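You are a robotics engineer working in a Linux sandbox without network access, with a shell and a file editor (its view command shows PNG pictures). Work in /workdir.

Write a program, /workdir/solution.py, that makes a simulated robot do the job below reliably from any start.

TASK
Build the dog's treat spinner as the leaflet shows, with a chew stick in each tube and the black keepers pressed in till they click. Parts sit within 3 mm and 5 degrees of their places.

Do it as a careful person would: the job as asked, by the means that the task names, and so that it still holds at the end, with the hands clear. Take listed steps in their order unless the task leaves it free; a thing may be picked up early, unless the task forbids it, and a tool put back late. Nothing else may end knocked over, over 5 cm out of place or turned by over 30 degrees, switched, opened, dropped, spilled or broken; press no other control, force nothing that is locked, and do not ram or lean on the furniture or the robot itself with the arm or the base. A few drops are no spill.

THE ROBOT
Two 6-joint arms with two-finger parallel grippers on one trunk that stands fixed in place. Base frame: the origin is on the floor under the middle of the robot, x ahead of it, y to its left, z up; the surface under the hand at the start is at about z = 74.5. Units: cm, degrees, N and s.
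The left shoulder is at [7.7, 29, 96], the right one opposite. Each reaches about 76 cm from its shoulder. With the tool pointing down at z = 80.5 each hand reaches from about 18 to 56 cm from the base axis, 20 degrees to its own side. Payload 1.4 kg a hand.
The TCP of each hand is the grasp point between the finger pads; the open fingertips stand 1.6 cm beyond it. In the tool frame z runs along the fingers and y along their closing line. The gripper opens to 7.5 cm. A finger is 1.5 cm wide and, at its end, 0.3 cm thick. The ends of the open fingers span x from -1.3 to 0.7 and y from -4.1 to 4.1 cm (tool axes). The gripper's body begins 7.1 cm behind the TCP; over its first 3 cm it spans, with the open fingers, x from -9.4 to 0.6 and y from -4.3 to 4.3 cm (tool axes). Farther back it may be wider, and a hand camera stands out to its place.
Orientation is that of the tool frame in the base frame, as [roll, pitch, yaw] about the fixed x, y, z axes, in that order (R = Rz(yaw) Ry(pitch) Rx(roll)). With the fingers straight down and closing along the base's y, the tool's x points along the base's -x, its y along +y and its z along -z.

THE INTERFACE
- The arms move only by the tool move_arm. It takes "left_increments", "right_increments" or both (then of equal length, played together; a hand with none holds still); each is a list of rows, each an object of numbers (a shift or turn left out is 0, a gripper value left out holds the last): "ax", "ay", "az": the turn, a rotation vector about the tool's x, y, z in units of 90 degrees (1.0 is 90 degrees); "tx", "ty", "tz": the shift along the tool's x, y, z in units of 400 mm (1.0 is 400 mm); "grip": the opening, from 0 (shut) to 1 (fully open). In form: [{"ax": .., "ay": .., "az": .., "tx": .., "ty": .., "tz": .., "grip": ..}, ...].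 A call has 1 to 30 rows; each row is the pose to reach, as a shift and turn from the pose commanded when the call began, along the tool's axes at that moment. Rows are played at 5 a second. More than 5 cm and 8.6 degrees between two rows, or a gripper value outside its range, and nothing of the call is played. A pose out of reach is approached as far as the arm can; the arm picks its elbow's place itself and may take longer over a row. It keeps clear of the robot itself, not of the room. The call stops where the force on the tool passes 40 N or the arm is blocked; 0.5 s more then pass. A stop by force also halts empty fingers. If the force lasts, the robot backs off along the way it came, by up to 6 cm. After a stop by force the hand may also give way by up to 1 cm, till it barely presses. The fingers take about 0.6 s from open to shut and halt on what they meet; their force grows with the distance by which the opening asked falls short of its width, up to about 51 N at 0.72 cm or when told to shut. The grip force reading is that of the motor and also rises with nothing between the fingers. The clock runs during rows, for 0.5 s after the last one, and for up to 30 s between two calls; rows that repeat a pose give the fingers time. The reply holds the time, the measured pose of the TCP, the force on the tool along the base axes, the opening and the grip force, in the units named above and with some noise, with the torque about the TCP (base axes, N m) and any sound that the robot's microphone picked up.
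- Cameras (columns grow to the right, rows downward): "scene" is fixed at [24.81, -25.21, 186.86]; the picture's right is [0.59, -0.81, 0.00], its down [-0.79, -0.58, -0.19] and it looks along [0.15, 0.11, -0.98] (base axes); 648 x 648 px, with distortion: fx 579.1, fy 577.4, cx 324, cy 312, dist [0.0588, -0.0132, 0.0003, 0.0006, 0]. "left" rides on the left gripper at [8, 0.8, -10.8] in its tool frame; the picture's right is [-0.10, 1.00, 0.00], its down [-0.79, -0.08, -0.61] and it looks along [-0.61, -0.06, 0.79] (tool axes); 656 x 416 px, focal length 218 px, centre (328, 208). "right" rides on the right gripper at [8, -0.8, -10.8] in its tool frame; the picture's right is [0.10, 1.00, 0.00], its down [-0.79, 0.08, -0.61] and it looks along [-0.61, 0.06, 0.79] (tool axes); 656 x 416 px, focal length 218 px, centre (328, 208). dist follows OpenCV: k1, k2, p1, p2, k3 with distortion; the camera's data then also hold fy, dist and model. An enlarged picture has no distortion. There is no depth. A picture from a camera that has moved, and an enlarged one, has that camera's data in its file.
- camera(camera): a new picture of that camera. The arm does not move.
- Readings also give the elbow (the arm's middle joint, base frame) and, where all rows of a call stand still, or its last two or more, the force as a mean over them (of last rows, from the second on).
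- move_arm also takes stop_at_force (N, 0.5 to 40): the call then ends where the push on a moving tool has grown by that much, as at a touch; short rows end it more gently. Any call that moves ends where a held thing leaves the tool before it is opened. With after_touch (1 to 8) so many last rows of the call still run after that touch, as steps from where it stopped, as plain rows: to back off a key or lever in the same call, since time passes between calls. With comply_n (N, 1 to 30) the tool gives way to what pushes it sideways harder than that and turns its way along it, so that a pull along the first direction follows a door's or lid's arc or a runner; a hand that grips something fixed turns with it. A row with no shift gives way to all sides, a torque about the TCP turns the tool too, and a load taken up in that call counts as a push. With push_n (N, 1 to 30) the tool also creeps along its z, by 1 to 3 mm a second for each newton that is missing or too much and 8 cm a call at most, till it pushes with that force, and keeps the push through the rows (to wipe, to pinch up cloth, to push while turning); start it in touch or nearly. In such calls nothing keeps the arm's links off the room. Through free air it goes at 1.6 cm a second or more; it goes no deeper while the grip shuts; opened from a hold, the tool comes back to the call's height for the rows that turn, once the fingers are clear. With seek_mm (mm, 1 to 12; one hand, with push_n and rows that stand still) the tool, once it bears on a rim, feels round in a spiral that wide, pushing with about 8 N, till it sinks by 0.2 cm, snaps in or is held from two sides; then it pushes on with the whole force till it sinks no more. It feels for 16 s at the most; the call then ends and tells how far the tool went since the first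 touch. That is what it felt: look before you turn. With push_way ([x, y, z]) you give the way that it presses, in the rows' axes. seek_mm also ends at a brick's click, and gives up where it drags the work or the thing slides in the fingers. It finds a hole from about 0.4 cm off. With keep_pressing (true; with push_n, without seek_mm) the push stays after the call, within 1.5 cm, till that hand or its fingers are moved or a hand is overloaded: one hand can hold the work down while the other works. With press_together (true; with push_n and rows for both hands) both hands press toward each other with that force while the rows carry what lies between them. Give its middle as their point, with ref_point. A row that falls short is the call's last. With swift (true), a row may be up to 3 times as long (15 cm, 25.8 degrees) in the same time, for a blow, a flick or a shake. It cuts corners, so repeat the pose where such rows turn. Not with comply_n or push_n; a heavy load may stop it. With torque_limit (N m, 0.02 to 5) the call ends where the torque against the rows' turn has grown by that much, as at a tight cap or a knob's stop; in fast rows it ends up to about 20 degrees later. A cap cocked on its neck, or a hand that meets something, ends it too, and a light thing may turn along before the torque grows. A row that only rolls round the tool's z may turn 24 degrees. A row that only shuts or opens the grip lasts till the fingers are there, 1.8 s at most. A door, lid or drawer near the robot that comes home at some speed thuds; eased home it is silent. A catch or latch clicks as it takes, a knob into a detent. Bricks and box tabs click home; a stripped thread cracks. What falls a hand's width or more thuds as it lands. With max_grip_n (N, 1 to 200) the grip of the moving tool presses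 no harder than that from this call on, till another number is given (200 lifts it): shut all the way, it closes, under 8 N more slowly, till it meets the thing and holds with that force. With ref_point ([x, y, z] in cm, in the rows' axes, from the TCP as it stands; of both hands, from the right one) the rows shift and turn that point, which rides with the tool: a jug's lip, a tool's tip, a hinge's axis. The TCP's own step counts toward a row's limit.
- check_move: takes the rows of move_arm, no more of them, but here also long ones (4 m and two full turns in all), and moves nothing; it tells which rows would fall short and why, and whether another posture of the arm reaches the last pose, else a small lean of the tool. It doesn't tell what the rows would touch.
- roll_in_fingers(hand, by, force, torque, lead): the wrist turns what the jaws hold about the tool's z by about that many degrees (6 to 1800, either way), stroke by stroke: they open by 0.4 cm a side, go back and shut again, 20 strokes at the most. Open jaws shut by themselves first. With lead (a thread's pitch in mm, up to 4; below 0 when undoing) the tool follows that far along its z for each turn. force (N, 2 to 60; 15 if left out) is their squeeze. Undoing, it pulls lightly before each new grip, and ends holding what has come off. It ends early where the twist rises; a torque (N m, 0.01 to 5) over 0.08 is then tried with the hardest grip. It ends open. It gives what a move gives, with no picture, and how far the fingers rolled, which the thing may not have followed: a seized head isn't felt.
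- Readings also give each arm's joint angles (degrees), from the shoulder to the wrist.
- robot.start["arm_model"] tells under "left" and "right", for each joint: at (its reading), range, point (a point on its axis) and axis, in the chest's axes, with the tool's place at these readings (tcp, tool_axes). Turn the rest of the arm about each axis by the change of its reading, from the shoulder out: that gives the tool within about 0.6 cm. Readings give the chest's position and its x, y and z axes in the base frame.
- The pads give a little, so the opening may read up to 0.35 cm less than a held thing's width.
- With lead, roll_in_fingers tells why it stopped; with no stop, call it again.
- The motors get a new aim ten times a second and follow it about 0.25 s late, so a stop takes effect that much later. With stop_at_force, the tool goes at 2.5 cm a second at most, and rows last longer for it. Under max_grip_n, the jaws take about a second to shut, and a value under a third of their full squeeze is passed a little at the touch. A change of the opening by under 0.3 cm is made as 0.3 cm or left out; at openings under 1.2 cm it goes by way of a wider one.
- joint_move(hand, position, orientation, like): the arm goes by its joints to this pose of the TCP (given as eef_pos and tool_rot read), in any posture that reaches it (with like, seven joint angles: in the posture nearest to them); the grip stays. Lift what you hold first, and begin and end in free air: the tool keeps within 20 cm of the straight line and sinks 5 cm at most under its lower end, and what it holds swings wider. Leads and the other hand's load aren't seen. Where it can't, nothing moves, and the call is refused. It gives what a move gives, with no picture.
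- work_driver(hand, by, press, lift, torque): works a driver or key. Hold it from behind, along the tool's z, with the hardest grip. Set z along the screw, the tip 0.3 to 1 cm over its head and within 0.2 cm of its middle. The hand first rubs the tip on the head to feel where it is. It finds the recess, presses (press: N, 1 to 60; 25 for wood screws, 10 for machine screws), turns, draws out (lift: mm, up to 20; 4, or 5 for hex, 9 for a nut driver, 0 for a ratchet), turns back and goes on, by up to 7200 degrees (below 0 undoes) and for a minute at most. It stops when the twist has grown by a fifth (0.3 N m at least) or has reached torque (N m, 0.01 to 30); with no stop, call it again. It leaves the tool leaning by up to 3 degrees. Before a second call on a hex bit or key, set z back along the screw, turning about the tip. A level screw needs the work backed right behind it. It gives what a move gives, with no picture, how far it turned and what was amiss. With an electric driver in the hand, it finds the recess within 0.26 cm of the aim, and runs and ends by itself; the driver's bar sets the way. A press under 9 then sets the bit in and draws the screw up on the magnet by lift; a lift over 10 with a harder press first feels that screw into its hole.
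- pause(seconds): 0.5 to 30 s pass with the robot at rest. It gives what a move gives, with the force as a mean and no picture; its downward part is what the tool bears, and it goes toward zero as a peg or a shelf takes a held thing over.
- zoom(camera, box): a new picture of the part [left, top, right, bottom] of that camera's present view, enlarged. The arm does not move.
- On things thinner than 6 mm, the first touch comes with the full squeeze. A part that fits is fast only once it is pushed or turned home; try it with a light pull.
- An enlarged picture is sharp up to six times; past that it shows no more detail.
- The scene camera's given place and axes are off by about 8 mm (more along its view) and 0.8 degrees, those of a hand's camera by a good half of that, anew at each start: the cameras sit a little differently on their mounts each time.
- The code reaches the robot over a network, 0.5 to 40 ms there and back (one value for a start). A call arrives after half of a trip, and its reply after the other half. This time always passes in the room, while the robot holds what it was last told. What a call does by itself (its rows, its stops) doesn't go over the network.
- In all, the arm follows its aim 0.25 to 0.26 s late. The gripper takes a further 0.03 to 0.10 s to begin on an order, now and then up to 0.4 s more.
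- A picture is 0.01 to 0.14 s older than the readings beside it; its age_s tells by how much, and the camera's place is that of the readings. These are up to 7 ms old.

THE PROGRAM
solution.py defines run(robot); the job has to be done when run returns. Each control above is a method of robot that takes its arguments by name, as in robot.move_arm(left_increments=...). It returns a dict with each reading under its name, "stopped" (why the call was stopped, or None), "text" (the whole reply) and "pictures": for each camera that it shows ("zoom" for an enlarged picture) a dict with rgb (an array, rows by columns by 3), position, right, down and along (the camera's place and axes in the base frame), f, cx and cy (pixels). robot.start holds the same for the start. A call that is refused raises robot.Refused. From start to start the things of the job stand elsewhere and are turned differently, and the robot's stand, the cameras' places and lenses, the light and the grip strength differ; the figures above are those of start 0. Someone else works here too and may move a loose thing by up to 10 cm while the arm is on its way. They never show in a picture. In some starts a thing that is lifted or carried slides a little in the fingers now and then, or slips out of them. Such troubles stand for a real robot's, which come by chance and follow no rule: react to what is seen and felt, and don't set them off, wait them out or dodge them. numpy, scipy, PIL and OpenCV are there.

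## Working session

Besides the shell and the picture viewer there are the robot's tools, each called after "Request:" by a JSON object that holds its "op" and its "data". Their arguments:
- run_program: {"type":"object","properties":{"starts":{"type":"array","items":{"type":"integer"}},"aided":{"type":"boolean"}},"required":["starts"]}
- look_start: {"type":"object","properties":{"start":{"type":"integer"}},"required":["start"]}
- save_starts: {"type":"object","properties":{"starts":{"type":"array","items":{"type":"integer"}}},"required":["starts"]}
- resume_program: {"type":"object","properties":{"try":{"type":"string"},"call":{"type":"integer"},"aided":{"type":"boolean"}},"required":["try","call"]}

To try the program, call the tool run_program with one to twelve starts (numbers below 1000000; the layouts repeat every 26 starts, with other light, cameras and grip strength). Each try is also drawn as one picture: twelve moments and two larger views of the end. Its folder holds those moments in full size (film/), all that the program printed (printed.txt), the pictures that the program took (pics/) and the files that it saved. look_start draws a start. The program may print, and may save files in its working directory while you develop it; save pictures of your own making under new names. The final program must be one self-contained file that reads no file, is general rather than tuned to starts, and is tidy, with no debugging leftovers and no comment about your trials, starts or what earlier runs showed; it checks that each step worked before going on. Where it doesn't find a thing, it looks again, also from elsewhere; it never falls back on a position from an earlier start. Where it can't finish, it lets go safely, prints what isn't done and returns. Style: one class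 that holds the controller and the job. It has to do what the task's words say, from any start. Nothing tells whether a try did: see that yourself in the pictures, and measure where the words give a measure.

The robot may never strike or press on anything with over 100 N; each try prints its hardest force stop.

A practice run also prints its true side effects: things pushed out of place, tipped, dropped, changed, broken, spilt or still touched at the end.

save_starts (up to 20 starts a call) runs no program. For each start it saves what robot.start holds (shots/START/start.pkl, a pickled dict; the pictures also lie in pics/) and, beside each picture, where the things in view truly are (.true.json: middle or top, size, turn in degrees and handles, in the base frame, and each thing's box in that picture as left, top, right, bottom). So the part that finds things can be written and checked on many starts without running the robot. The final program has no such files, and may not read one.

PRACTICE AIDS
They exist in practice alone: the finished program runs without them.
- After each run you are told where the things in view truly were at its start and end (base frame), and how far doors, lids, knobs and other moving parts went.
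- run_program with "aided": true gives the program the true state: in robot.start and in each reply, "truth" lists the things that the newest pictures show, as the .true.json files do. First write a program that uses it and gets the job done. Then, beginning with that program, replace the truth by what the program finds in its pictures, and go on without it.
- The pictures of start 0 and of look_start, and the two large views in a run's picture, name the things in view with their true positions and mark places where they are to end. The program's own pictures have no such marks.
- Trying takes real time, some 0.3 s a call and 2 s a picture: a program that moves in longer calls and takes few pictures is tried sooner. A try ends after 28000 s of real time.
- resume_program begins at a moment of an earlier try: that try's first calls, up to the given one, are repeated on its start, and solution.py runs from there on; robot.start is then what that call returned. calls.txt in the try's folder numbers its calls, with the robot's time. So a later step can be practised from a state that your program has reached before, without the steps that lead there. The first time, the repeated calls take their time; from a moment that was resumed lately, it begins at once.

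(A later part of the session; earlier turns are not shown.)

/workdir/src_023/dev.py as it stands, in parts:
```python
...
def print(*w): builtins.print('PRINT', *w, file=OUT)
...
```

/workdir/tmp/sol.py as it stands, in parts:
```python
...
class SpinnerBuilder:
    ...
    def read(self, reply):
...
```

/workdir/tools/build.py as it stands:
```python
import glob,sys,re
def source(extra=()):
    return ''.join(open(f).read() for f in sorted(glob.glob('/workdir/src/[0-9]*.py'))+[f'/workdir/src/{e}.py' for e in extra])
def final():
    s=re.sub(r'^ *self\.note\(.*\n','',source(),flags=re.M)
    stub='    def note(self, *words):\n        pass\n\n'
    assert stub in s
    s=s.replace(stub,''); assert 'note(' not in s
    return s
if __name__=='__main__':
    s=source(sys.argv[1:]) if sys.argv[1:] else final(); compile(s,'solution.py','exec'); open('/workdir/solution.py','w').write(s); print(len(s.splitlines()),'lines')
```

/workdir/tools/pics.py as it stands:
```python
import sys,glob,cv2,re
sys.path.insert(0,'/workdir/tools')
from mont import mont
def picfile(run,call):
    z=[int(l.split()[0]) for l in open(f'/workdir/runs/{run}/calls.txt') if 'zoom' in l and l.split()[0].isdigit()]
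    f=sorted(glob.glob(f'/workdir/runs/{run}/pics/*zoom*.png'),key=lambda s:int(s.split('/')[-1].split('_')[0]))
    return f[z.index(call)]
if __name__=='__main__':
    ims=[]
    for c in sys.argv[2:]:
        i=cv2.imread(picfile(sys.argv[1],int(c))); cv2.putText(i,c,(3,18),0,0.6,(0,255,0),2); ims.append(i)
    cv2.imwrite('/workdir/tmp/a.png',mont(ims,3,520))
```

```bash
cd /workdir && cat > tmp/st.py <<'E'
import glob,re,sys
import numpy as np
for d in sorted(glob.glob('runs/02[2-9]_*')+glob.glob('runs/03*')):
    try: L=open(d+'/log.txt').read().splitlines()
    except: continue
    cur=None; out=[]
    for l in L:
        w=l.split()
        if len(w)<2: continue
        if w[1]=='PLAN':
            cur=dict(n=w[0],arm=w[3][0],c=[],sw=[],hold=[],sink=[]) if w[2]=='stick' else None
            if cur: out.append(cur)
        elif cur is None: continue
        nums=lambda s:[float(x) for x in re.findall(r'-?\d+\.?\d*(?:e-?\d+)?',s)]
        if cur is None: continue
        if w[1]=='put': cur['put']=w[2]; cur['y']=nums(l)[2]; cur['tz']=nums(l)[-3:]
        if w[1]=='centre': cur['c'].append(nums(l)[1])
        if w[1]=='sink': cur['sink'].append(nums(l)[3])
        if w[1]=='hold': cur['hold'].append(nums(l)[3])
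        if w[1]=='in': cur['in']=nums(l)[1:]
        if w[1]=='INSPECT' and 'insp' not in cur: cur['insp']=nums(l)[3:]
        if w[1]=='swing' and len(cur['sw'])<4: cur['sw'].append(nums(l)[6])
    for c in out:
        if c.get('put')=='True' and 'in' in c and c['sw']:
            print(d[5:8],d[14:].rjust(3),c['n'].rjust(4),c['arm'],'y%5.1f'%c['y'],'tzx%5.2f'%c['tz'][0],'h%.2f'%c['hold'][-1],'in x%5.2f y%5.2f z%5.2f ry%5.1f'%(c['in'][0],c['in'][1],c['in'][2],c['in'][4]),'SW %5.1f %4.1f'%(np.mean(c['sw']),np.ptp(c['sw'])),'c',c['c'])
E
python3 tmp/st.py; grep -n "SWING_LIMIT\|^SNUG\|^IN_PLACE\|^FOOT\|TABLE_FRONT\|proud" src/*.py | head -30
```

```text
022  14  651 r y  6.2 tzx 0.47 h0.38 in x 0.03 y-0.04 z 0.04 ry  0.7 SW  -0.7  0.2 c [0.09, -0.05, 0.11, -0.01]
022  14  706 r y -0.0 tzx 0.44 h0.42 in x 0.08 y-0.04 z 0.41 ry  0.6 SW  -0.4  0.0 c [0.02, 0.01, -0.0, 0.1]
022  14  760 r y -6.2 tzx 0.35 h0.41 in x 0.01 y 0.06 z 0.06 ry  0.4 SW  -0.6  0.1 c [-0.1, -0.03]
022  16  619 l y  6.2 tzx 0.33 h0.47 in x-0.07 y-0.17 z-0.01 ry  0.5 SW  -1.4  0.0 c [-0.09, 0.08, 0.14, -0.06]
022  16  672 r y  0.0 tzx 0.46 h0.42 in x 0.03 y 0.09 z-0.06 ry  0.5 SW  -1.0  0.4 c [-0.03, 0.19, -0.01]
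022  16  720 r y -6.2 tzx 0.42 h0.41 in x 0.06 y-0.03 z-0.08 ry  0.9 SW  -0.0  0.3 c [-0.07, -0.02, 0.11, -0.01]
022  17  948 r y  6.2 tzx 0.46 h0.34 in x 0.09 y 0.03 z 0.03 ry  0.6 SW  -1.1  0.1 c [-0.06, 0.16, 0.0, 0.01]
022  17 1002 r y -0.0 tzx 0.43 h0.43 in x 0.02 y-0.06 z-0.06 ry  0.6 SW   0.0  0.0 c [0.04, 0.12, -0.03]
022  17 1049 r y -6.2 tzx 0.36 h0.41 in x 0.09 y 0.06 z 0.04 ry  0.7 SW  -0.1  0.5 c [-0.08, -0.09, 0.03]
022  18  741 r y  6.2 tzx 0.46 h0.39 in x 0.12 y 0.08 z 0.12 ry  0.4 SW   0.1  0.0 c [0.11, -0.02, 0.06, 0.04]
022  18  796 r y -0.0 tzx 0.43 h0.43 in x 0.09 y 0.06 z 0.17 ry  0.5 SW  -1.3  0.1 c [0.15, 0.05]
022  18  842 r y -6.2 tzx 0.35 h0.66 in x 0.00 y 0.02 z 0.13 ry  0.5 SW  -1.1  0.9 c [-0.04]
022  20  718 l y  6.2 tzx 0.26 h0.72 in x-0.02 y-0.03 z 0.19 ry  0.2 SW  -0.8  0.1 c [-0.04]
022  20  759 l y  0.0 tzx 0.32 h0.54 in x-0.00 y-0.03 z 0.24 ry  0.1 SW  -0.1  0.0 c [0.03, 0.02, -0.01]
022  20  807 r y -6.2 tzx 0.45 h0.42 in x-0.05 y 0.04 z-0.08 ry  0.4 SW  -2.2  0.1 c [0.01, 0.04, 0.15, -0.09]
023  22  770 r y  6.2 tzx 0.30 h0.39 in x 0.02 y 0.04 z-0.02 ry  0.2 SW  -1.0  0.0 c [0.02, 0.01, 0.07, 0.07]
023  22  823 r y -0.0 tzx 0.23 h0.61 in x-0.03 y 0.05 z 0.09 ry  0.2 SW  -1.7  0.1 c [-0.05]
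023  22  864 r y -6.2 tzx 0.17 h0.39 in x-0.12 y 0.04 z-0.01 ry  0.5 SW  -2.1  2.8 c [0.07, -0.07, -0.04, 0.18]
023  23  810 r y  6.2 tzx 0.25 h0.41 in x 0.06 y 0.03 z-0.15 ry  0.4 SW  -0.4  0.4 c [-0.12, -0.09, 0.18, 0.03]
023  23  861 r y -0.0 tzx 0.16 h0.49 in x 0.01 y 0.10 z 0.11 ry  0.5 SW  -1.1  0.0 c [0.0, 0.06, 0.08, -0.03]
023  23  912 r y -6.2 tzx 0.17 h0.63 in x 0.06 y 0.06 z 0.09 ry  0.1 SW  -0.3  1.5 c [0.05]
023  25  658 r y  6.2 tzx 0.45 h0.38 in x 0.07 y 0.01 z 0.11 ry  0.6 SW  -0.3  0.0 c [0.07, 0.07, -0.04, 0.01]
023  25  710 r y -0.0 tzx 0.35 h0.39 in x 0.10 y-0.01 z-0.19 ry  0.8 SW   0.1  0.6 c [0.1, 0.1, 0.07, 0.02]
023  25  764 r y -6.2 tzx 0.26 h0.49 in x 0.12 y 0.09 z 0.07 ry  0.2 SW   1.2  2.3 c [0.09, 0.06, 0.06, -0.06]
023  28  817 l y  6.2 tzx 0.54 h0.62 in x-0.02 y-0.03 z 0.21 ry  0.2 SW  -0.9  0.2 c [-0.03]
023  28  859 r y -0.0 tzx 0.61 h0.00 in x-0.02 y-0.00 z 0.24 ry -0.0 SW  -1.4  0.5 c [-0.02, -0.02]
023  28  904 r y -6.2 tzx 0.67 h0.56 in x 0.02 y-0.04 z 0.17 ry  0.2 SW  -2.0  2.1 c [-0.0]
023  47  922 r y  6.1 tzx 0.67 h0.00 in x-0.01 y-0.03 z-0.15 ry  0.3 SW  -2.6  0.1 c [-0.38, 0.26, -0.07, -0.03]
023  47  973 r y -0.0 tzx 0.56 h0.34 in x-0.19 y 0.01 z-0.04 ry  0.4 SW  -3.5  0.1 c [0.22, 0.02, -0.06, 0.25]
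023  47 1026 r y -6.2 tzx 0.62 h0.30 in x 0.05 y 0.09 z 0.09 ry  0.6 SW  -1.5  3.6 c [-0.3, 0.24, -0.12, 0.02]
024 105  649 l y  6.1 tzx 0.35 h0.41 in x 0.11 y-0.06 z 0.12 ry  0.6 SW  -0.9  0.6 c [-0.01, 0.11, 0.05]
024 105  696 r y -0.1 tzx 0.46 h0.55 in x-0.00 y-0.01 z 0.08 ry  0.3 SW  -1.8  0.0 c [-0.03]
024 105  739 r y -6.3 tzx 0.42 h0.44 in x 0.06 y 0.03 z 0.08 ry  0.6 SW  -0.7  0.0 c [-0.07, -0.07, 0.01]
024 106  926 l y  6.2 tzx 0.54 h0.48 in x 0.09 y-0.08 z 0.15 ry  0.6 SW  -0.7  0.0 c [-0.04, -0.04, 0.05]
024 106  974 r y -0.1 tzx 0.62 h0.40 in x 0.00 y 0.01 z 0.35 ry  0.1 SW  -0.4  0.1 c [-0.11, -0.0]
024 106 1020 r y -6.2 tzx 0.67 h0.33 in x 0.02 y-0.02 z 0.11 ry  0.3 SW  -2.2  0.0 c [-0.04, -0.04, -0.0]
024 107  740 l y  6.2 tzx 0.26 h0.64 in x 0.03 y-0.02 z 0.13 ry  0.1 SW  -0.7  0.2 c [0.02]
024 107  781 l y -0.0 tzx 0.24 h0.57 in x 0.00 y-0.02 z 0.01 ry  0.5 SW  -1.7  2.1 c [0.05, 0.03, -0.1, -0.04]
024 107  831 r y -6.2 tzx 0.35 h0.46 in x-0.00 y 0.01 z 0.07 ry  0.5 SW  -1.6  0.1 c [0.05, 0.06, 0.16, -0.05]
024 108  627 r y  6.2 tzx 0.32 h0.55 in x 0.06 y-0.00 z 0.09 ry  0.3 SW  -0.4  0.1 c [0.04]
024 108  670 r y  0.0 tzx 0.35 h0.37 in x 0.05 y-0.05 z 0.03 ry  0.6 SW  -1.3  0.1 c [0.1, 0.11, 0.05, 0.01]
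024 108  756 r y -6.2 tzx 0.29 h0.59 in x 0.05 y-0.05 z 0.17 ry  0.2 SW  -0.1  0.3 c [0.03]
024 109  560 r y  6.2 tzx 0.45 h0.34 in x 0.10 y-0.01 z-0.08 ry  0.2 SW  -0.6  0.5 c [0.09, 0.12, 0.12, 0.09]
024 109  630 r y -0.0 tzx 0.43 h0.46 in x-0.03 y 0.01 z-0.15 ry  1.1 SW  -2.6  2.4 c [0.06, 0.03, 0.14, 0.07]
024 109  683 r y -0.0 tzx 0.43 h0.44 in x 0.08 y 0.07 z 0.08 ry  0.4 SW  -0.0  0.0 c [-0.11, 0.05]
024 109  727 r y -6.2 tzx 0.43 h0.37 in x 0.14 y-0.02 z-0.07 ry  0.6 SW  -0.2  0.1 c [-0.22, 0.01, -0.08, 0.1]
025 104  574 r y  6.2 tzx 0.43 h0.43 in x 0.14 y-0.01 z 0.05 ry  0.9 SW  -0.2  0.0 c [-0.06, 0.04, 0.1, 0.07]
025 104  628 r y -0.1 tzx 0.35 h0.58 in x 0.01 y 0.01 z 0.15 ry  0.6 SW  -1.1  0.8 c [-0.03]
025 104  669 r y -6.2 tzx 0.25 h0.45 in x 0.09 y-0.00 z 0.12 ry  0.2 SW  -1.3  0.3 c [-0.04, -0.04, 0.08, 0.07]
025 110  796 r y  6.2 tzx 0.45 h0.57 in x-0.02 y-0.01 z-0.07 ry  0.5 SW  -0.5  0.3 c [-0.06]
025 110  837 r y  0.0 tzx 0.42 h0.49 in x 0.05 y 0.07 z 0.12 ry  1.2 SW  -1.5  2.4 c [0.14, 0.03, 0.05, -0.05]
025 110  918 r y -6.2 tzx 0.25 h0.66 in x-0.03 y 0.04 z 0.29 ry  0.1 SW  -0.4  0.2 c [-0.04]
025 111  722 r y  6.2 tzx 0.55 h0.51 in x 0.03 y 0.01 z 0.21 ry  0.3 SW  -1.7  0.5 c [0.01]
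025 111  765 r y -0.1 tzx 0.47 h0.46 in x 0.07 y 0.08 z-0.08 ry  0.9 SW  -0.4  0.2 c [-0.03, 0.01, 0.11, 0.06]
025 111  818 r y -6.2 tzx 0.49 h0.44 in x-0.03 y-0.01 z-0.04 ry  0.9 SW  -1.8  2.5 c [-0.03, -0.07, 0.1, -0.05]
025 112  546 l y  6.2 tzx 0.49 h0.67 in x-0.04 y-0.04 z 0.11 ry  0.1 SW  -2.6  3.1 c [-0.05]
025 112  588 l y  0.1 tzx 0.46 h0.30 in x 0.05 y 0.01 z 0.03 ry  0.4 SW  -0.6  0.2 c [-0.0, -0.07, -0.07, 0.02]
025 112  638 r y -6.2 tzx 0.56 h0.32 in x 0.07 y 0.01 z-0.09 ry  0.2 SW  -0.5  0.1 c [0.33, 0.06, 0.03, 0.1]
025 113  761 r y  6.1 tzx 0.57 h0.43 in x 0.04 y-0.01 z 0.25 ry  0.2 SW  -1.6  0.3 c [-0.14, 0.02]
025 113  807 r y  0.0 tzx 0.55 h0.36 in x 0.02 y 0.04 z-0.05 ry  0.2 SW  -1.4  0.0 c [-0.01, 0.08, 0.09, 0.09]
025 113  860 r y -6.2 tzx 0.48 h0.41 in x 0.04 y 0.06 z 0.02 ry  0.2 SW  -0.0  0.1 c [0.0, -0.01, -0.04, 0.03]
026 114  537 l y  6.2 tzx 0.49 h0.65 in x 0.04 y 0.04 z 0.06 ry  0.7 SW  -2.2  0.1 c [-0.02]
026 114  578 l y -0.0 tzx 0.45 h0.32 in x 0.11 y-0.01 z-0.14 ry  0.8 SW  -1.3  1.5 c [0.0, 0.05, -0.02, 0.05]
026 114  628 r y -6.2 tzx 0.56 h0.30 in x 0.00 y 0.05 z 0.12 ry  0.5 SW  -1.3  0.2 c [-0.19, -0.04]
026 115  820 r y  6.2 tzx 0.43 h0.50 in x 0.01 y-0.02 z 0.38 ry  0.0 SW   0.4  2.8 c [-0.37, -0.21, -0.03, 0.01]
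026 115  870 r y -0.1 tzx 0.36 h0.42 in x 0.03 y 0.06 z 0.25 ry  0.4 SW  -1.0  0.1 c [-0.2, -0.0]
026 115  915 r y -6.2 tzx 0.36 h0.52 in x 0.06 y 0.08 z 0.43 ry  0.4 SW  -0.6  0.4 c [-0.01, -0.06, -0.08, 0.02]
026 116  631 r y  6.2 tzx 0.45 h0.38 in x 0.07 y 0.02 z-0.10 ry  0.4 SW   0.1  1.6 c [0.08, 0.03, 0.04]
026 116  678 r y -0.0 tzx 0.44 h0.38 in x-0.01 y 0.06 z-0.00 ry  0.8 SW  -1.2  0.0 c [0.18, 0.02, 0.07, -0.01]
026 117  705 r y  6.2 tzx 0.43 h0.63 in x 0.07 y 0.00 z 0.01 ry  0.2 SW  -1.0  0.1 c [0.06]
026 117  747 r y -0.1 tzx 0.35 h0.39 in x-0.00 y 0.00 z-0.04 ry  0.4 SW  -1.3  3.3 c [0.03, 0.0, -0.04]
026 117  794 r y -6.1 tzx 0.34 h0.40 in x 0.05 y-0.01 z 0.07 ry  0.0 SW  -1.3  0.3 c [0.06, 0.04]
026 123  897 l y  6.2 tzx 0.66 h0.00 in x-0.02 y 0.08 z-0.25 ry  0.4 SW  -3.3  2.2 c [-0.07, -0.07, 0.1, 0.01]
026 123  961 r y -0.0 tzx 0.66 h0.00 in x 0.05 y-0.05 z-0.08 ry  0.2 SW  -2.1  0.2 c [-0.2, 0.15, 0.07, 0.04]
026 123 1012 r y -6.2 tzx 0.54 h0.34 in x 0.05 y 0.04 z 0.00 ry -0.1 SW  -0.2  0.5 c [-0.19, -0.04, -0.03, 0.04]
027 116  594 r y  6.2 tzx 0.45 h0.57 in x-0.01 y-0.00 z-0.06 ry  0.5 SW  -2.0  0.0 c [-0.05]
027 116  636 r y -0.0 tzx 0.43 h0.41 in x 0.20 y 0.07 z-0.06 ry  0.8 SW  -0.1  0.1 c [-0.01, -0.0, -0.02, 0.01]
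027 116  690 r y -6.2 tzx 0.35 h0.47 in x 0.00 y 0.06 z 0.02 ry  0.7 SW   0.1  0.0 c [-0.07, -0.06, -0.06]
027 118  700 r y  6.2 tzx 0.46 h0.43 in x 0.06 y 0.04 z-0.03 ry  0.6 SW  -0.5  0.1 c [-0.1, 0.01]
027 118  746 r y -0.1 tzx 0.43 h0.48 in x 0.02 y 0.07 z 0.30 ry  0.3 SW   0.6  0.4 c [0.13, 0.03, 0.03, 0.03]
027 118  800 r y -6.2 tzx 0.37 h0.39 in x 0.15 y 0.02 z 0.09 ry  0.5 SW   0.2  0.0 c [0.04, 0.01, 0.03, 0.01]
027 119  627 r y  6.1 tzx 0.42 h0.17 in x-0.03 y-0.03 z-0.27 ry  0.2 SW  -4.0  6.6 c [0.18, -0.0, 0.14, 0.09]
027 119  851 r y  6.2 tzx 0.40 h0.34 in x 0.13 y 0.11 z-0.21 ry  1.0 SW   0.2  0.5 c [-0.41, -0.11, 0.06, 0.05]
027 119 1189 r y -0.0 tzx 0.35 h0.36 in x 0.14 y 0.02 z-0.06 ry  0.5 SW  -0.2  0.3 c [-0.01, -0.03, 0.03, 0.03]
027 120  677 l y  6.2 tzx 0.33 h0.24 in x-0.02 y 0.06 z 0.05 ry -0.1 SW  -1.4  0.1 c [0.14, 0.13, -0.03, 0.03]
027 120  730 r y -0.0 tzx 0.45 h0.38 in x 0.03 y 0.05 z-0.11 ry  0.3 SW  -2.3  0.1 c [-0.1, -0.08, 0.01]
027 120  778 r y -6.2 tzx 0.43 h0.44 in x 0.05 y 0.03 z-0.07 ry  0.7 SW   0.2  0.3 c [0.05, 0.08, 0.06, -0.01]
027 121  653 r y  6.2 tzx 0.45 h0.56 in x 0.01 y 0.05 z-0.01 ry  0.6 SW  -0.8  0.0 c [-0.04]
027 121  695 r y  0.0 tzx 0.35 h0.58 in x 0.04 y 0.04 z 0.16 ry  0.6 SW  -1.8  2.1 c [-0.01]
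027 121  737 r y -6.2 tzx 0.34 h0.46 in x 0.08 y 0.10 z 0.08 ry  0.7 SW  -0.1  0.2 c [-0.04, -0.14, 0.02]
src/20_shapes.py:99:BASE_TOP, TABLE_TOP, TABLE_FRONT, LEAFLET_FRONT = 2.2, -0.8, -21.0, 17.5
src/25_grasps.py:5:SNUG = {"post": (0.6, 0.6, 0.8, 6, 6, 6), "tube": (0.6, 0.6, 0.6, 7, 12, 7),
src/25_grasps.py:7:IN_PLACE = {"post": (0.35, 0.3, 0.3, 3, 3, 4), "tube": (0.35, 0.3, 0.3, 4, 4, 10),
src/25_grasps.py:9:FOOT = {"post": -6.2, "tube": 2.1, "keeper": -1.2, "stick": -4.8}
src/25_grasps.py:12:SWING_LIMIT = 4
src/25_grasps.py:79:def place(T, cost=0.0, entry=0.0, proud=0.0, way=(0, 0, 3.0), seat=False, pressed=False):
src/25_grasps.py:80:    """Somewhere to put a part. It comes from T + way, is guided from entry above T, and is let go proud above T."""
src/25_grasps.py:81:    return Record(T=T, on_base=T, cost=cost, entry=entry, proud=proud, way=np.array(way), seat=seat, pressed=pressed,
src/25_grasps.py:97:    return [place(T, spot.cost + 2, proud=spot.proud) for T in poses]
src/25_grasps.py:102:    rows, z, entry, proud, way = {"post": (POST_Y, 6.8, 1.6, 0, (0, 0, 3.5)),
src/25_grasps.py:106:    return [place(shift((0, y, z)), 0, entry, proud, way, True, kind == "keeper") for y in rows]
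src/60_find.py:49:                if T[0, 3] < TABLE_FRONT - 2 or overlap(part, self.parts) > 0.3:
src/70_plan.py:36:        T = shift(spot.proud * Z) @ spot.T @ holds.T
src/70_plan.py:88:                found += [place(one, cost, proud=0.08) for one in T[free]]
src/70_plan.py:175:            far += 10 * (TABLE_FRONT + 8 - poses[:, 0, 3]).clip(0)
src/80_act.py:108:        if self.joints_for(arm, tool_at([spot.way * Z, spot.proud * Z]))[1].min() < -1:
src/80_act.py:112:        part, ready = arm.held, (max(spot.entry, spot.proud) + 0.5) * Z
src/80_act.py:129:                self.note("in", difference(part.T, shift(spot.proud * Z) @ spot.T) * [1, 1, 1, 57, 57, 57])
src/80_act.py:130:                if within(part.T, shift(spot.proud * Z) @ spot.T, SNUG[part.kind]):
src/80_act.py:147:        first, last = max(spot.entry - 0.45, spot.proud), spot.proud - 0.15 * (not spot.proud)
src/80_act.py:150:            wanted, before = max(aim, spot.proud + 0.1) + 0.33, np.inf
src/80_act.py:159:        return height < spot.proud + SNUG[arm.held.kind][2]
src/90_job.py:36:        if widest > SWING_LIMIT and seat.resets < 2:
```

```bash
cd /workdir && python3 tmp/st.py > tmp/st.txt; python3 - <<'E'
import re,numpy as np
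R=[]
for l in open('/workdir/tmp/st.txt'):
    m=re.search(r'tzx *(\S+) h(\S+) in x *(\S+) y *(\S+) z *(\S+) ry *(\S+) SW +(\S+) +(\S+)',l)
    R.append([float(x) for x in m.groups()])
R=np.array(R); tzx,h,x,y,z,ry,sw,pp=R.T
for names in (['x'],['x','z'],['x','z','ry'],['x','z','ry','tzx'],['x','z','ry','tzx','h']):
    A=np.c_[np.ones(len(R)),np.array([globals()[n] for n in names]).T]
    c,*_=np.linalg.lstsq(A,sw,rcond=None); print(names,c.round(2),(sw-A@c).std().round(2))
print(sw.mean(),sw.std())
for lo,hi in ((-1,-0.015),(-0.015,0.025),(0.025,0.055),(0.055,0.095),(0.095,1)):
    k=(x>lo)&(x<=hi); print(lo,hi,k.sum(),sw[k].mean().round(2),sw[k].std().round(2),pp[k].mean().round(2),(np.abs(sw[k])+pp[k]/2).max())
E
sed -n 98,108p src/25_grasps.py; sed -n 1,14p src/25_grasps.py; grep -n "stick" src/20_shapes.py; grep -n "def tube_shape" -A22 src/20_shapes.py
```

```text
['x'] [-1.31  9.47] 0.75
['x', 'z'] [-1.41  9.6   1.75] 0.71
['x', 'z', 'ry'] [-1.41  9.59  1.75  0.01] 0.71
['x', 'z', 'ry', 'tzx'] [-0.49  9.42  1.58 -0.03 -2.12] 0.67
['x', 'z', 'ry', 'tzx', 'h'] [-0.81  9.56  1.36 -0.08 -1.83  0.52] 0.67
-0.9766666666666666 0.9350044563173662
-1 -0.015 16 -1.91 1.04 1.33 7.3
-0.015 0.025 23 -1.05 0.83 0.57 3.05
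0.025 0.055 19 -1.13 0.74 0.63 3.3
0.055 0.095 20 -0.5 0.4 0.3 1.45
0.095 1 12 -0.14 0.6 0.54 2.3499999999999996


def seats(kind):
    """Where the parts of a kind belong, from left to right."""
    rows, z, entry, proud, way = {"post": (POST_Y, 6.8, 1.6, 0, (0, 0, 3.5)),
                                  "tube": (TUBE_Y, 9.3, 2.0, 0, (-5, 0, 2.7)),
                                  "keeper": (POST_Y, 13.2, 1.0, 0, (0, 0, 3.0)),
                                  "stick": (TUBE_Y, 10.8, 8.1, 0.15, (0, 0, 9.8))}[kind]
    return [place(shift((0, y, z)), 0, entry, proud, way, True, kind == "keeper") for y in rows]


# ---------------------------------------------------------------- grasps and places

FINGER_GAP = 0.3
# How far (cm, degrees) a part may seem to be off its seat: while it is still held, and once it has been let go.
SNUG = {"post": (0.6, 0.6, 0.8, 6, 6, 6), "tube": (0.6, 0.6, 0.6, 7, 12, 7),
        "keeper": (0.4, 0.12, 0.65, 5, 6, 6), "stick": (1.0, 1.0, 0.9, 12, 12, 180)}
IN_PLACE = {"post": (0.35, 0.3, 0.3, 3, 3, 4), "tube": (0.35, 0.3, 0.3, 4, 4, 10),
            "keeper": (0.3, 0.3, 0.3, 5, 5, 5), "stick": (1.0, 1.0, 1.0, 15, 15, 180)}
FOOT = {"post": -6.2, "tube": 2.1, "keeper": -1.2, "stick": -4.8}
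# Costs of watching a part go in from above and from the side: the one shows its place better, the other its tilt.
VIEW_COSTS = {"post": (0, 1.5), "stick": (4, 0)}
SWING_LIMIT = 4
PAD_POINT, FINGERTIP, KEEPER_TOP = 1.0 * Z, 1.5 * Z, 1.2

152:def stick_shape():
157:          "tube": tube_shape(), "stick": stick_shape()}
144:def tube_shape():
145-    lay, axle = rot(0, 90 * DEG), 2.1 * Z
146-    pins = [drum(radius, side * start, side * end, 16) @ lay + axle
147-            for side in (1, -1) for radius, start, end in ((0.41, 2.02, 3.0), (0.72, 1.75, 2.02))]
148-    return make_shape([drum(1.9, -4.75, 4.75, 48)] + pins, 0.2, [arc(1.54, 4.75)],
149-                      [drum(1.8, -4.75, 4.7, 20), box(0.4, 3.0, 0.4) + axle], [drum(1.55, -4.5, 4.75)])
150-
151-
152-def stick_shape():
153-    return make_shape([drum(0.95, -4.8, 4.8)], 0.3, blocks=[drum(1.0, -4.8, 4.8, 12)], blur=0.12)
154-
155-
156-SHAPES = {"board": board_shape(), "base": base_shape(), "post": post_shape(), "keeper": keeper_shape(),
157-          "tube": tube_shape(), "stick": stick_shape()}
158-
159-
160-# ---------------------------------------------------------------- arms
161-
162-SIDE = {"left": 1, "right": -1}
163-JOINT_LOW = np.array([-140, -88, -88, -178, -88, -118]) * DEG
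164-JOINT_HIGH = np.array([140, 118, 85, -2, 88, 118]) * DEG
165-POINT_DOWN = np.diag([-1.0, 1, -1])
166-JOINT_STIFFNESS = 100 * np.array([400, 400, 400, 11, 11, 11])
```

```bash
cd /workdir && for d in runs/02[2-7]_*; do grep -B1 "INSPECT stick" $d/log.txt | awk '/track/{m=$4} /INSPECT/{printf "%s%s ", m, ($4=="True"?"":"!")}'; echo; done; cat tools/core.py; cat src/70_plan.py
```

```text
0.72 0.69 0.73 0.7 0.74 0.67 
0.64 0.73 0.74 0.75 0.68 0.74 
0.67 0.74 0.72 0.66 0.72 0.72 
0.72 0.7 0.72 0.73 0.72 0.72 
0.73 0.73 0.71 0.7 0.72 0.73 
0.72 0.59 0.63 0.56 0.71 0.65 0.65 
0.74 0.7 0.69 0.73 0.73 0.73 
0.69 0.66 0.68 0.69 0.69 0.73 
0.73 0.75 0.64 0.62 0.73 0.75 
0.71 0.68 0.66 0.64 0.63 0.5! 0.72 
0.73 0.61 0.71 0.7 0.73 0.73 
0.76 0.75 0.63 0.69 0.73 0.75 
0.73 0.63 0.69 0.73 0.7 0.63 
0.73 0.74 0.68 0.75 0.71 0.66 
0.72 0.71 0.74 0.65 0.66 0.72 0.72 
0.73 0.68 0.74 0.74 0.66 0.73 
0.74 0.76 0.73 0.75 0.7 0.72 
0.72 0.73 0.67 0.73 0.66 0.73 
0.72 0.66 0.73 0.65 0.75 0.59 
0.73 0.74 0.73 0.7 0.73 0.73 
0.62 0.72 0.74 0.74 0.58 0.72 
0.73 0.7 0.73 0.72 0.69 0.72 
0.72 0.73 0.74 0.74 
0.73 0.71 0.73 0.73 0.72 0.74 
0.72 0.6 0.73 0.66 0.64 0.7 0.71 
0.63 0.75 0.75 0.61 0.72 0.68 
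0.76 0.66 0.74 0.72 0.64 0.74 
0.66 0.66 0.14! 0.1! 0.27! 0.72 0.69 
0.66 0.73 0.71 0.66 0.73 0.7 
0.63 0.74 0.63 0.62 0.69 0.66 
import os
os.environ['OPENBLAS_NUM_THREADS']='1'
import glob,sys
sys.path.insert(0,'/workdir/tools')
from u import *
import build
open('/workdir/tmp/sol.py','w').write(build.source()); sys.path.insert(0,'/workdir/tmp')
from sol import *
def draw(tile,seen,motion=np.eye(4),edges=True,col=(255,0,255),im=None):
    if im is None:
        im=(255*(tile.rgb/255).clip(0,1)**0.75).astype(np.uint8).copy(); im[tile.free==0]//=2
        if edges: im[tile.pixels[:,1],tile.pixels[:,0]]=(0,255,255)
    for s in seen:
        if s.tile is tile:
            for q in project(tile,apply(inverse(tile.view.T)@motion,s.points)): cv2.circle(im,tuple(int(v*16) for v in q.clip(-999,9999)),20,col,-1,cv2.LINE_AA,4)
    return im
def tool(h,r): return pose(Rotation.from_euler('xyz',r[h+'_tool_rot'],degrees=True).as_matrix(),r[h+'_eef_pos'])

KIND={'forked post':'post','axle keeper':'keeper','treat tube':'tube','chew stick':'stick'}
class Fake:
    def __init__(s,n): s.start=start(n%26)
def load_survey(run):
    n=int(run.split('start')[1]); st,cov,V=pickle.load(open(f'/workdir/runs/{run}/survey.pkl','rb'))
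    b=SpinnerBuilder(Fake(n)); b.state=st if len(st)==43 else np.insert(st,4,[0,0,0]); views=[]
    for T,bl,pics in V:
        v=make_view(T,pics[0],bl); v.tiles+=[make_tile(p,v) for p in pics[1:]]; v.mat=np.median(colours_at(MAT_POINTS,v,b.things()),0); views.append(v)
    return b,views,n%26
def truth(n):
    c=np.r_[centre(n),75.3]
    return [(KIND[t['name']],np.array(t['centre'])-c,t['tilt']) for t in things(n) if t['name'] in KIND]
def crops(b,p,views=None,size=220,zoomonly=False):
    out=[]
    for s in sightings(p,views or p.views,b.things()):
        if zoomonly and s.tile is s.tile.view.tiles[0]: continue
        uv=project(s.tile,apply(inverse(s.tile.view.T),s.points)); c=(uv.min(0)+uv.max(0))/2; r=np.ptp(uv,axis=0).max()*.7+4; k=size/2/r
        M=np.array([[k,0,size/2-k*c[0]],[0,k,size/2-k*c[1]]]); im=cv2.warpAffine(draw(s.tile,[],edges=False),M,(size,size))
        for q in (s.tile.edges@M[:,:2].T+M[:,2]).round().astype(int):
            if 0<=q.min() and q.max()<size: im[q[1],q[0]]=(0,255,255)
        for q in uv@M[:,:2].T+M[:,2]: cv2.circle(im,tuple(int(v*16) for v in q),14,(255,0,255),-1,cv2.LINE_AA,4)
        out.append(im)
    return out

import pics as _pics, functools
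@functools.lru_cache(None)
def _files(run):
    z=[int(l.split()[0]) for l in open(f'/workdir/runs/{run}/calls.txt') if 'zoom' in l and l.split()[0].isdigit()]
    f=sorted(glob.glob(f'/workdir/runs/{run}/pics/*zoom*.png'),key=lambda s:int(s.split('/')[-1].split('_')[0]))
    return dict(zip(z,f))
def records(run):
    out={}
    with open(f'/workdir/runs/{run}/views.pkl','rb') as f:
        while True:
            try: r=pickle.load(f); out[r['n']]=r
            except Exception: return out
def world(run,r):
    b=SpinnerBuilder(Fake(int(run.split('start')[1]))); b.state=r['state'].copy(); b.cov=r['before'][1].copy(); b.base.T=b.base_pose(b.state)
    for seat in itertools.chain(*b.seats.values()): seat.T=b.base.T@seat.on_base
    arm=b.arms[r['arm']=='right']; arm.q=r['q']; arm.opening=r['opening']; b.other(arm).q=REST[b.other(arm).name]
    for kind,colour,T,seat,held in r['parts']:
        p=Record(kind=kind,colour=colour,shape=SHAPES[kind],T=T,seat=None,done=False,failed=[],checked=True); b.parts.append(p)
        if seat is not None:
            p.seat=min(b.seats[kind],key=lambda s:abs(s.on_base[1,3]-seat[1,3])); p.seat.part=p; p.done=True; p.on_base=inverse(b.base.T)@T
        if held: arm.held,arm.hold=p,r['hold']
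    return b,arm
def getview(run,r):
    P=[dict(p,rgb=cv2.imread(_files(run)[p['call']])[:,:,::-1].copy()) for p in r['pics']]
    v=make_view(r['T'],P[0],r['blinds']); v.tiles+=[make_tile(p,v) for p in P[1:]]; v.mat=r['mat']; v.fit=r['fit']; return v
def overlay(b,v,things=None,edges=False):
    seen=[s for t in things or b.things() for s in sightings(t,[v],b.things())]
    return [draw(t,seen,edges=edges) for t in v.tiles]
def true_poses(run,R):
    """per record: true centres of parts in the frame of the estimated base, via the true base"""
    base=np.r_[centre(int(run.split('start')[1])%26),75.3]; out={}
    for n,r in R.items():
        for t in r['truth'] or []:
            if t['name']=='spinner base': base=np.r_[t['centre'][:2],75.3]
        out[n]=[(KIND[t['name']],np.array(t['centre'])-base+np.r_[r['state'][4:6],0],t) for t in r['truth'] or [] if t['name'] in KIND]
    return out
    # ------------------------------------------------------------ planning

    def obstacles(self, ignored=None):
        """The table, the things on it, the leaflet, the robot's own plate and the ironing board on the left."""
        blocks = [box(200, 200, (-2, TABLE_TOP))]
        blocks += [apply(thing.T, block) for thing in self.things(ignored) for block in thing.shape.blocks]
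        blocks += [np.vstack([box((LEAFLET_FRONT, 45), 30, (-1, 0)), box((31, 45), 30, (29, 30))]),
                   apply(self.stand(), box((-10, 16.5), 43, (85, 89.5))), box((-100, 29), (57.5, 120), (0, 13.5))]
        return [column(block) for block in blocks]

    def hand_costs(self, arm, T, width, ways, obstacles, gap=FINGER_GAP, least_margin=3.0, least_room=0.0):
        """How awkward tool poses are (inf: impossible), judged by reach, also ways off them, and by room."""
        cost = np.full(len(T), np.inf)
        extremes = np.array([(8.6, 0, -12, 2.7), (-9.4, 0, -5, 0), (-4.4, 0, -16.6, 4.2)])
        lowest = (extremes[:, :3] @ T[:, 2, :3].T - extremes[:, 3:]).min(0) + T[:, 2, 3]
        k = np.flatnonzero((lowest > TABLE_TOP) & (T[:, 2, 2] < 0.1))
        q, margin = self.joints_for(arm, T[k])
        for way in ways:
            keep = margin > least_margin
            k, q = k[keep], q[keep]
            margin = np.minimum(margin[keep], self.joints_for(arm, shift(way) @ T[k])[1] + 1.5)
        keep = margin > least_margin
        k, q, margin = k[keep], q[keep], margin[keep]
        for w in np.unique(width[k]):
            same = width[k] == w
            balls = hand_balls(round(float(w), 1), gap)
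            links, radii = arm_balls(arm.name, q[same])
            room = np.minimum(clearance(apply(np.float32(T[k[same]]), balls[:, :3]), balls[:, 3], obstacles),
                              clearance(apply(self.stand(), links), radii, obstacles))
            tight = 0.7 * (np.exp(-room.clip(-1) / 0.25) - np.exp(-4)).sum(1)
            cost[k[same]] = np.where(room.min(1) > least_room, tight + 7 * np.exp(-margin[same] / 3.3), np.inf)
        return cost

    def place_costs(self, spot, holds, obstacles, arms=None, **limits):
        """Cost of having a part at a place, for each arm (rows) and each way to hold it (columns)."""
        T = shift(spot.proud * Z) @ spot.T @ holds.T
        ways = [spot.way] + [spot.way * Z] * bool(spot.way[0])
        level = np.abs(T[:, 2, 1]) < 0.6
        cost = np.full((len(arms or self.arms), len(T)), np.inf)
        for row, arm in zip(cost, arms or self.arms):
            row[level] = self.hand_costs(arm, T[level], holds.width[level], ways, obstacles, **limits)
        if spot.entry:
            k = np.flatnonzero(np.isfinite(cost).any(0))
            cost[:, k] += self.guiding_costs(spot, holds.kind, T[k])
        return cost + spot.cost

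    def guiding_costs(self, spot, kind, T):
        """To guide a part in, the camera has to look down on the place freely; to press, the tool stands steep."""
        camera, mouth = T @ self.arms[0].mount, mouth_of(spot, kind)
        sight = apply(inverse(camera), [np.r_[mouth[:2], BASE_TOP]])[:, 0]
        eyes, built = camera[:, :3, 3], [part for part in self.parts if part.seat]
        return (np.interp(np.arctan2(-sight[:, 1], sight[:, 2]) / DEG, (30, 45, 60), (0, 5, 15))
                + np.interp(eyes[:, 2] - T[:, 2, 3], (0, 4), (15, 0)) + 4 * hidden(eyes, mouth, built)
                + np.interp(np.hypot(*(eyes - mouth).T[:2]), (5, 12), VIEW_COSTS.get(kind, (0, 0)))
                + spot.pressed * np.interp(-T[:, 2, 2], (0.3, 0.6, 0.8, 1), (8, 3, 1, 0)))

    def stations(self, part, obstacles):
        """Free places where a part can wait for another grasp: the racks' holes and level ground."""
        reach = {"post": 4.5, "keeper": 2.2, "tube": 2.4, "stick": 4.0}[part.kind]
        grid = np.array([(x, y, z) for z, half_x, half_y in ((0, 15.5, 39), (BASE_TOP, 6.5, 11.5))
                         for x in np.arange(-half_x + 1, min(half_x, 10)) for y in np.arange(-half_y, half_y)])
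        low, beside_holes = grid[:, 2] == 0, np.abs(grid[:, 0]) - 1.4
        grid[~low] = apply(self.base.T, grid[~low])
        room = clearance(grid[:, None] + 0.3 * Z, 0, [o for o in obstacles if o.high[2] > BASE_TOP + 0.1], 9.0).min(1)
        room[low] = clearance(grid[low, None], 0, obstacles[2:], 9.0).min(1)
        if part.kind != "post":
            room[~low] = np.minimum(room[~low], beside_holes[~low])
        from_robot = apply(inverse(self.stand()), grid)
        merit = np.minimum(room, reach + 3) - 0.1 * np.abs(from_robot[:, 0] - 40) - 0.02 * np.abs(from_robot[:, 1])
        merit[room < 2.6] = -np.inf
        flat, lying, upturned = rot(0, 90 * DEG), rot(1, 90 * DEG), rot(0, np.pi)
        rests = {"post": [(flat, 0.9, 0), (lying, 2.0, 4)],
                 "keeper": [(flat, 0.9, 0), (lying, 2.0, 4), (upturned, 1.2, 4)],
                 "tube": [(np.eye(3), 4.75, 0), (lying, 1.9, 1), (upturned, 4.75, 4)],
                 "stick": [(lying, 1.0, 3)]}[part.kind]
        rests = [(R, height, cost) for R, height, cost in rests if cost < 4 or abs(R[2] @ part.T[2, :3]) > 0.8]
        found = []
        for _ in range(10):
            k = np.argmax(merit)
            if merit[k] == -np.inf:
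                break
            merit[np.linalg.norm((grid - grid[k]) * (1, 1, 3), axis=1) < 9] = -np.inf
            for R, height, cost in rests:
                yaws = np.arange(0, 180, 45) if abs(R[2, 2]) > 0.5 else np.arange(0, 360, 30 if R[2, 1] > 0.5 else 45)
                T = pose(rot(2, yaws * DEG) @ R, grid[k] + height * Z)
                around = [o for o in obstacles if o.high[2] > grid[k, 2] + 0.1]
                free = clearance(apply(T, part.shape.skin) * (1, 1, 0), 0, around).min(1) > 0.6
                found += [place(one, cost, proud=0.08) for one in T[free]]
        holes, height, depth = {"post": (POST_RACK, 4.6, 1.6), "keeper": (KEEPER_RACK, 0.2, 1.0),
                                "tube": ([], 0, 0), "stick": (CUPS, 4.8, 2.0)}[part.kind]
        others = obstacles[len(self.board.shape.blocks) + 1:]
        for hole in holes:
            T = shift(hole + height * Z)
            if clearance(apply(T[None], part.shape.skin), 0, others).min() > 0.4:
                found.append(place(T, 1.0, depth, 0.3, (0, 0, depth + 1.8)))
        return found

    def in_the_way(self, part, T, margin):
        """The other loose parts that come within margin of a part at the pose T, or lie over it."""
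        skin = apply(T[None], part.shape.skin)
        return [other for other in self.parts if other is not part and not other.seat
                and clearance(skin, 0, [column(apply(other.T, other.shape.corners))], margin + 1).min() < margin]

    def plan(self, part, seat, aside=None):
        """The cheapest chain of grasps that brings a part to the seat, or else away from the points aside.

        Returns the first arm and grasp, the chain's cost, and all places with what it costs to go on from them.
        """
        obstacles, holds, step = self.obstacles(part), grasps(part.kind), 4.0
        here = self.place_costs(place(part.T, way=(0, 0, 3.5)), holds, obstacles) + holds.cost + step
        here += 2 * step * len(self.in_the_way(part, shift(2 * Z) @ part.T, -0.2))
        for arm, T in part.failed:
            alike = np.abs(part.T @ holds.T - T)[:, :3] * (3, 3, 3, 1)
            here[int(arm is self.arms[1])] += step * np.exp(-alike.max((1, 2)))
        if not np.isfinite(here).any() or (aside is None and self.in_the_way(part, seat.T, 0.2)):
            return None

        def costs(spot):
            """The part may arrive in any of its like turns."""
            cost = self.place_costs(spot, holds, obstacles).reshape(2, len(like_turns(part.kind)), -1)
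            return np.float32(np.tile(cost.min(1), cost.shape[1]))

        seat.cost, places = 0.0, [seat]
        if aside is not None:
            places = [spot for spot in self.stations(part, obstacles)
                      if np.hypot(*(aside - spot.T[:3, 3]).T[:2]).min() > 13]
        onward, values = functools.reduce(np.minimum, map(costs, places), np.inf), np.zeros(len(places))
        if aside is None and (here + onward).min() > 2 * step + 1 and (waits := self.stations(part, obstacles)):
            direct, leaving = onward, np.array([costs(spot) - spot.cost for spot in waits])
            arrivals = [(k, spot, leaving[k] + spot.cost) for k, spot in enumerate(waits)]
            for hops in range(6):
                if hops == 3 and (here + onward).min() > 6 * step:
                    arrivals += [(k, tilted, costs(tilted))
                                 for k, spot in enumerate(waits) for tilted in askew(spot, part)]
                values = (leaving + onward + holds.cost).min((1, 2)) + step
                onward = functools.reduce(np.minimum, (cost + values[k] for k, _, cost in arrivals), direct)
            places, values = places + [spot for _, spot, _ in arrivals], np.r_[0, [values[k] for k, _, _ in arrivals]]
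        total = here + onward
        row, k = np.unravel_index(np.argmin(total), total.shape)
        if not np.isfinite(total[row, k]):
            return None
        return Record(part=part, seat=seat, arm=self.arms[row], grasp=holds.T[k], width=holds.width[k],
                      cost=total[row, k], places=places, values=values, clicks=self.clicks)

    def choose_place(self, arm):
        """The best of the plan's places for the part as it now sits in the hand, and the like hold to go with it."""
        part, plan, obstacles = arm.held, arm.plan, self.obstacles(arm.held)
        turns = like_turns(part.kind)
        holds = Record(kind=part.kind, T=turns @ inverse(arm.hold), width=np.full(len(turns), plan.width))
        best, least = (None, arm.hold), plan.cost + 12
        for k in np.argsort(plan.values):
            if plan.values[k] >= least:
                break
            spot = plan.places[k]
            cost = self.place_costs(spot, holds, obstacles, [arm], least_margin=1.0, least_room=-0.25)[0]
            if cost.min() + plan.values[k] < least:
                best, least = (spot, inverse(holds.T[np.argmin(cost)])), cost.min() + plan.values[k]
        return best

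    def useful_pushes(self, part, obstacles):
        """Pushes (contact point, shift, pose after it) that may leave a part easier to grasp, the best first."""
        holds, body, found = grasps(part.kind), convex(apply(part.T, part.shape.corners)), []
        extent = part.shape.corners.max(0)
        half_length = part.T[:3, np.argmax(extent)] * extent.max()
        shoulders = apply(self.stand(), [(6, 30 * side, 96) for side in SIDE.values()])[:, None, :2]
        for angle, length, share in itertools.product(np.arange(0, 360, 22.5), (3, 6), (-0.7, 0, 0.7)):
            ahead, inner = rot(2, angle * DEG) @ X, body.centre + share * half_length
            rear = body.planes[body.planes[:, :3] @ ahead < -0.01]
            depths = (rear[:, :3] @ inner + rear[:, 3]) / (rear[:, :3] @ ahead)
            if unit(rear[np.argmin(depths), :2]) @ ahead[:2] > -0.8:
                continue
            poses = pushed(part, inner - depths.min() * ahead, length * ahead)
            room = clearance(apply(poses, part.shape.skin) + 0.25 * Z, 0, obstacles).min(1)
            far = np.linalg.norm(poses[:, :2, 3] - shoulders, axis=2).min(0).clip(48)
            far += 10 * (TABLE_FRONT + 8 - poses[:, 0, 3]).clip(0)
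            grasp = np.min(self.place_costs(place(poses[-1]), holds, obstacles) + holds.cost)
            cost = min(grasp, 12) + 1.5 * (far[-1] - far[0]) - 3 * room[-1] - 10 * min(room.min() - min(room[0], 0), 0)
            if cost < 13 and room.min() > min(room[0], 0) - 0.3:
                found.append((cost + self.rng.normal(), inner - depths.min() * ahead, length * ahead, poses[-1]))
        return [push[1:] for push in sorted(found, key=lambda push: push[0])]

    def plan_push(self, part):
        """An arm, its tool's pose beside a part, a useful shift and the part's pose after it, or None."""
        R, tilt = fingertip_turns(30)
        obstacles, everything, shut = self.obstacles(part), self.obstacles(), np.zeros(len(R))
        ground = apply(part.T, part.shape.corners)[:, 2].min()
        pushes = self.useful_pushes(part, obstacles)
        for (contact, way, after), height, gap in itertools.product(pushes, (-0.3, 0.4), (1.5, 0.8)):
            tip = np.minimum(contact, (np.inf, np.inf, ground + 2)) + height * Z - gap * unit(way)
            T, way = pose(R, tip - R @ FINGERTIP), way + (gap - 0.5) * unit(way)
            cost = np.array([self.hand_costs(arm, T, shut, [3 * Z], everything, 0) + tilt + sum(
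                self.hand_costs(arm, shift(share * way) @ T, shut, [3 * Z], obstacles, 0) for share in (0.35, 0.7, 1))
                for arm in self.arms])
            row, k = np.unravel_index(np.argmin(cost), cost.shape)
            if np.isfinite(cost[row, k]):
                return self.arms[row], T[k], way, after
        return None

    def plan_top_press(self, seat):
        """An arm, its tool's orientation and the corner of its shut fingertips to press a keeper's top, or None."""
        R, tilt = fingertip_turns(15)
        tips = FINGERTIP - 0.6 * np.sign(R[:, 2, :1].round(3)) * X
        T = pose(R, seat.T[:3, 3] + (KEEPER_TOP + 0.7) * Z) @ shift(-tips)
        obstacles, shut = self.obstacles(), np.zeros(len(T))
        cost = np.array([self.hand_costs(arm, T, shut, [1.5 * Z], obstacles, 0) for arm in self.arms])
        cost += 3 * tilt + 10 * np.abs(R[:, 2, 1])
        row, k = np.unravel_index(np.argmin(cost), cost.shape)
        return (self.arms[row], R[k], tips[k]) if np.isfinite(cost[row, k]) else None
```

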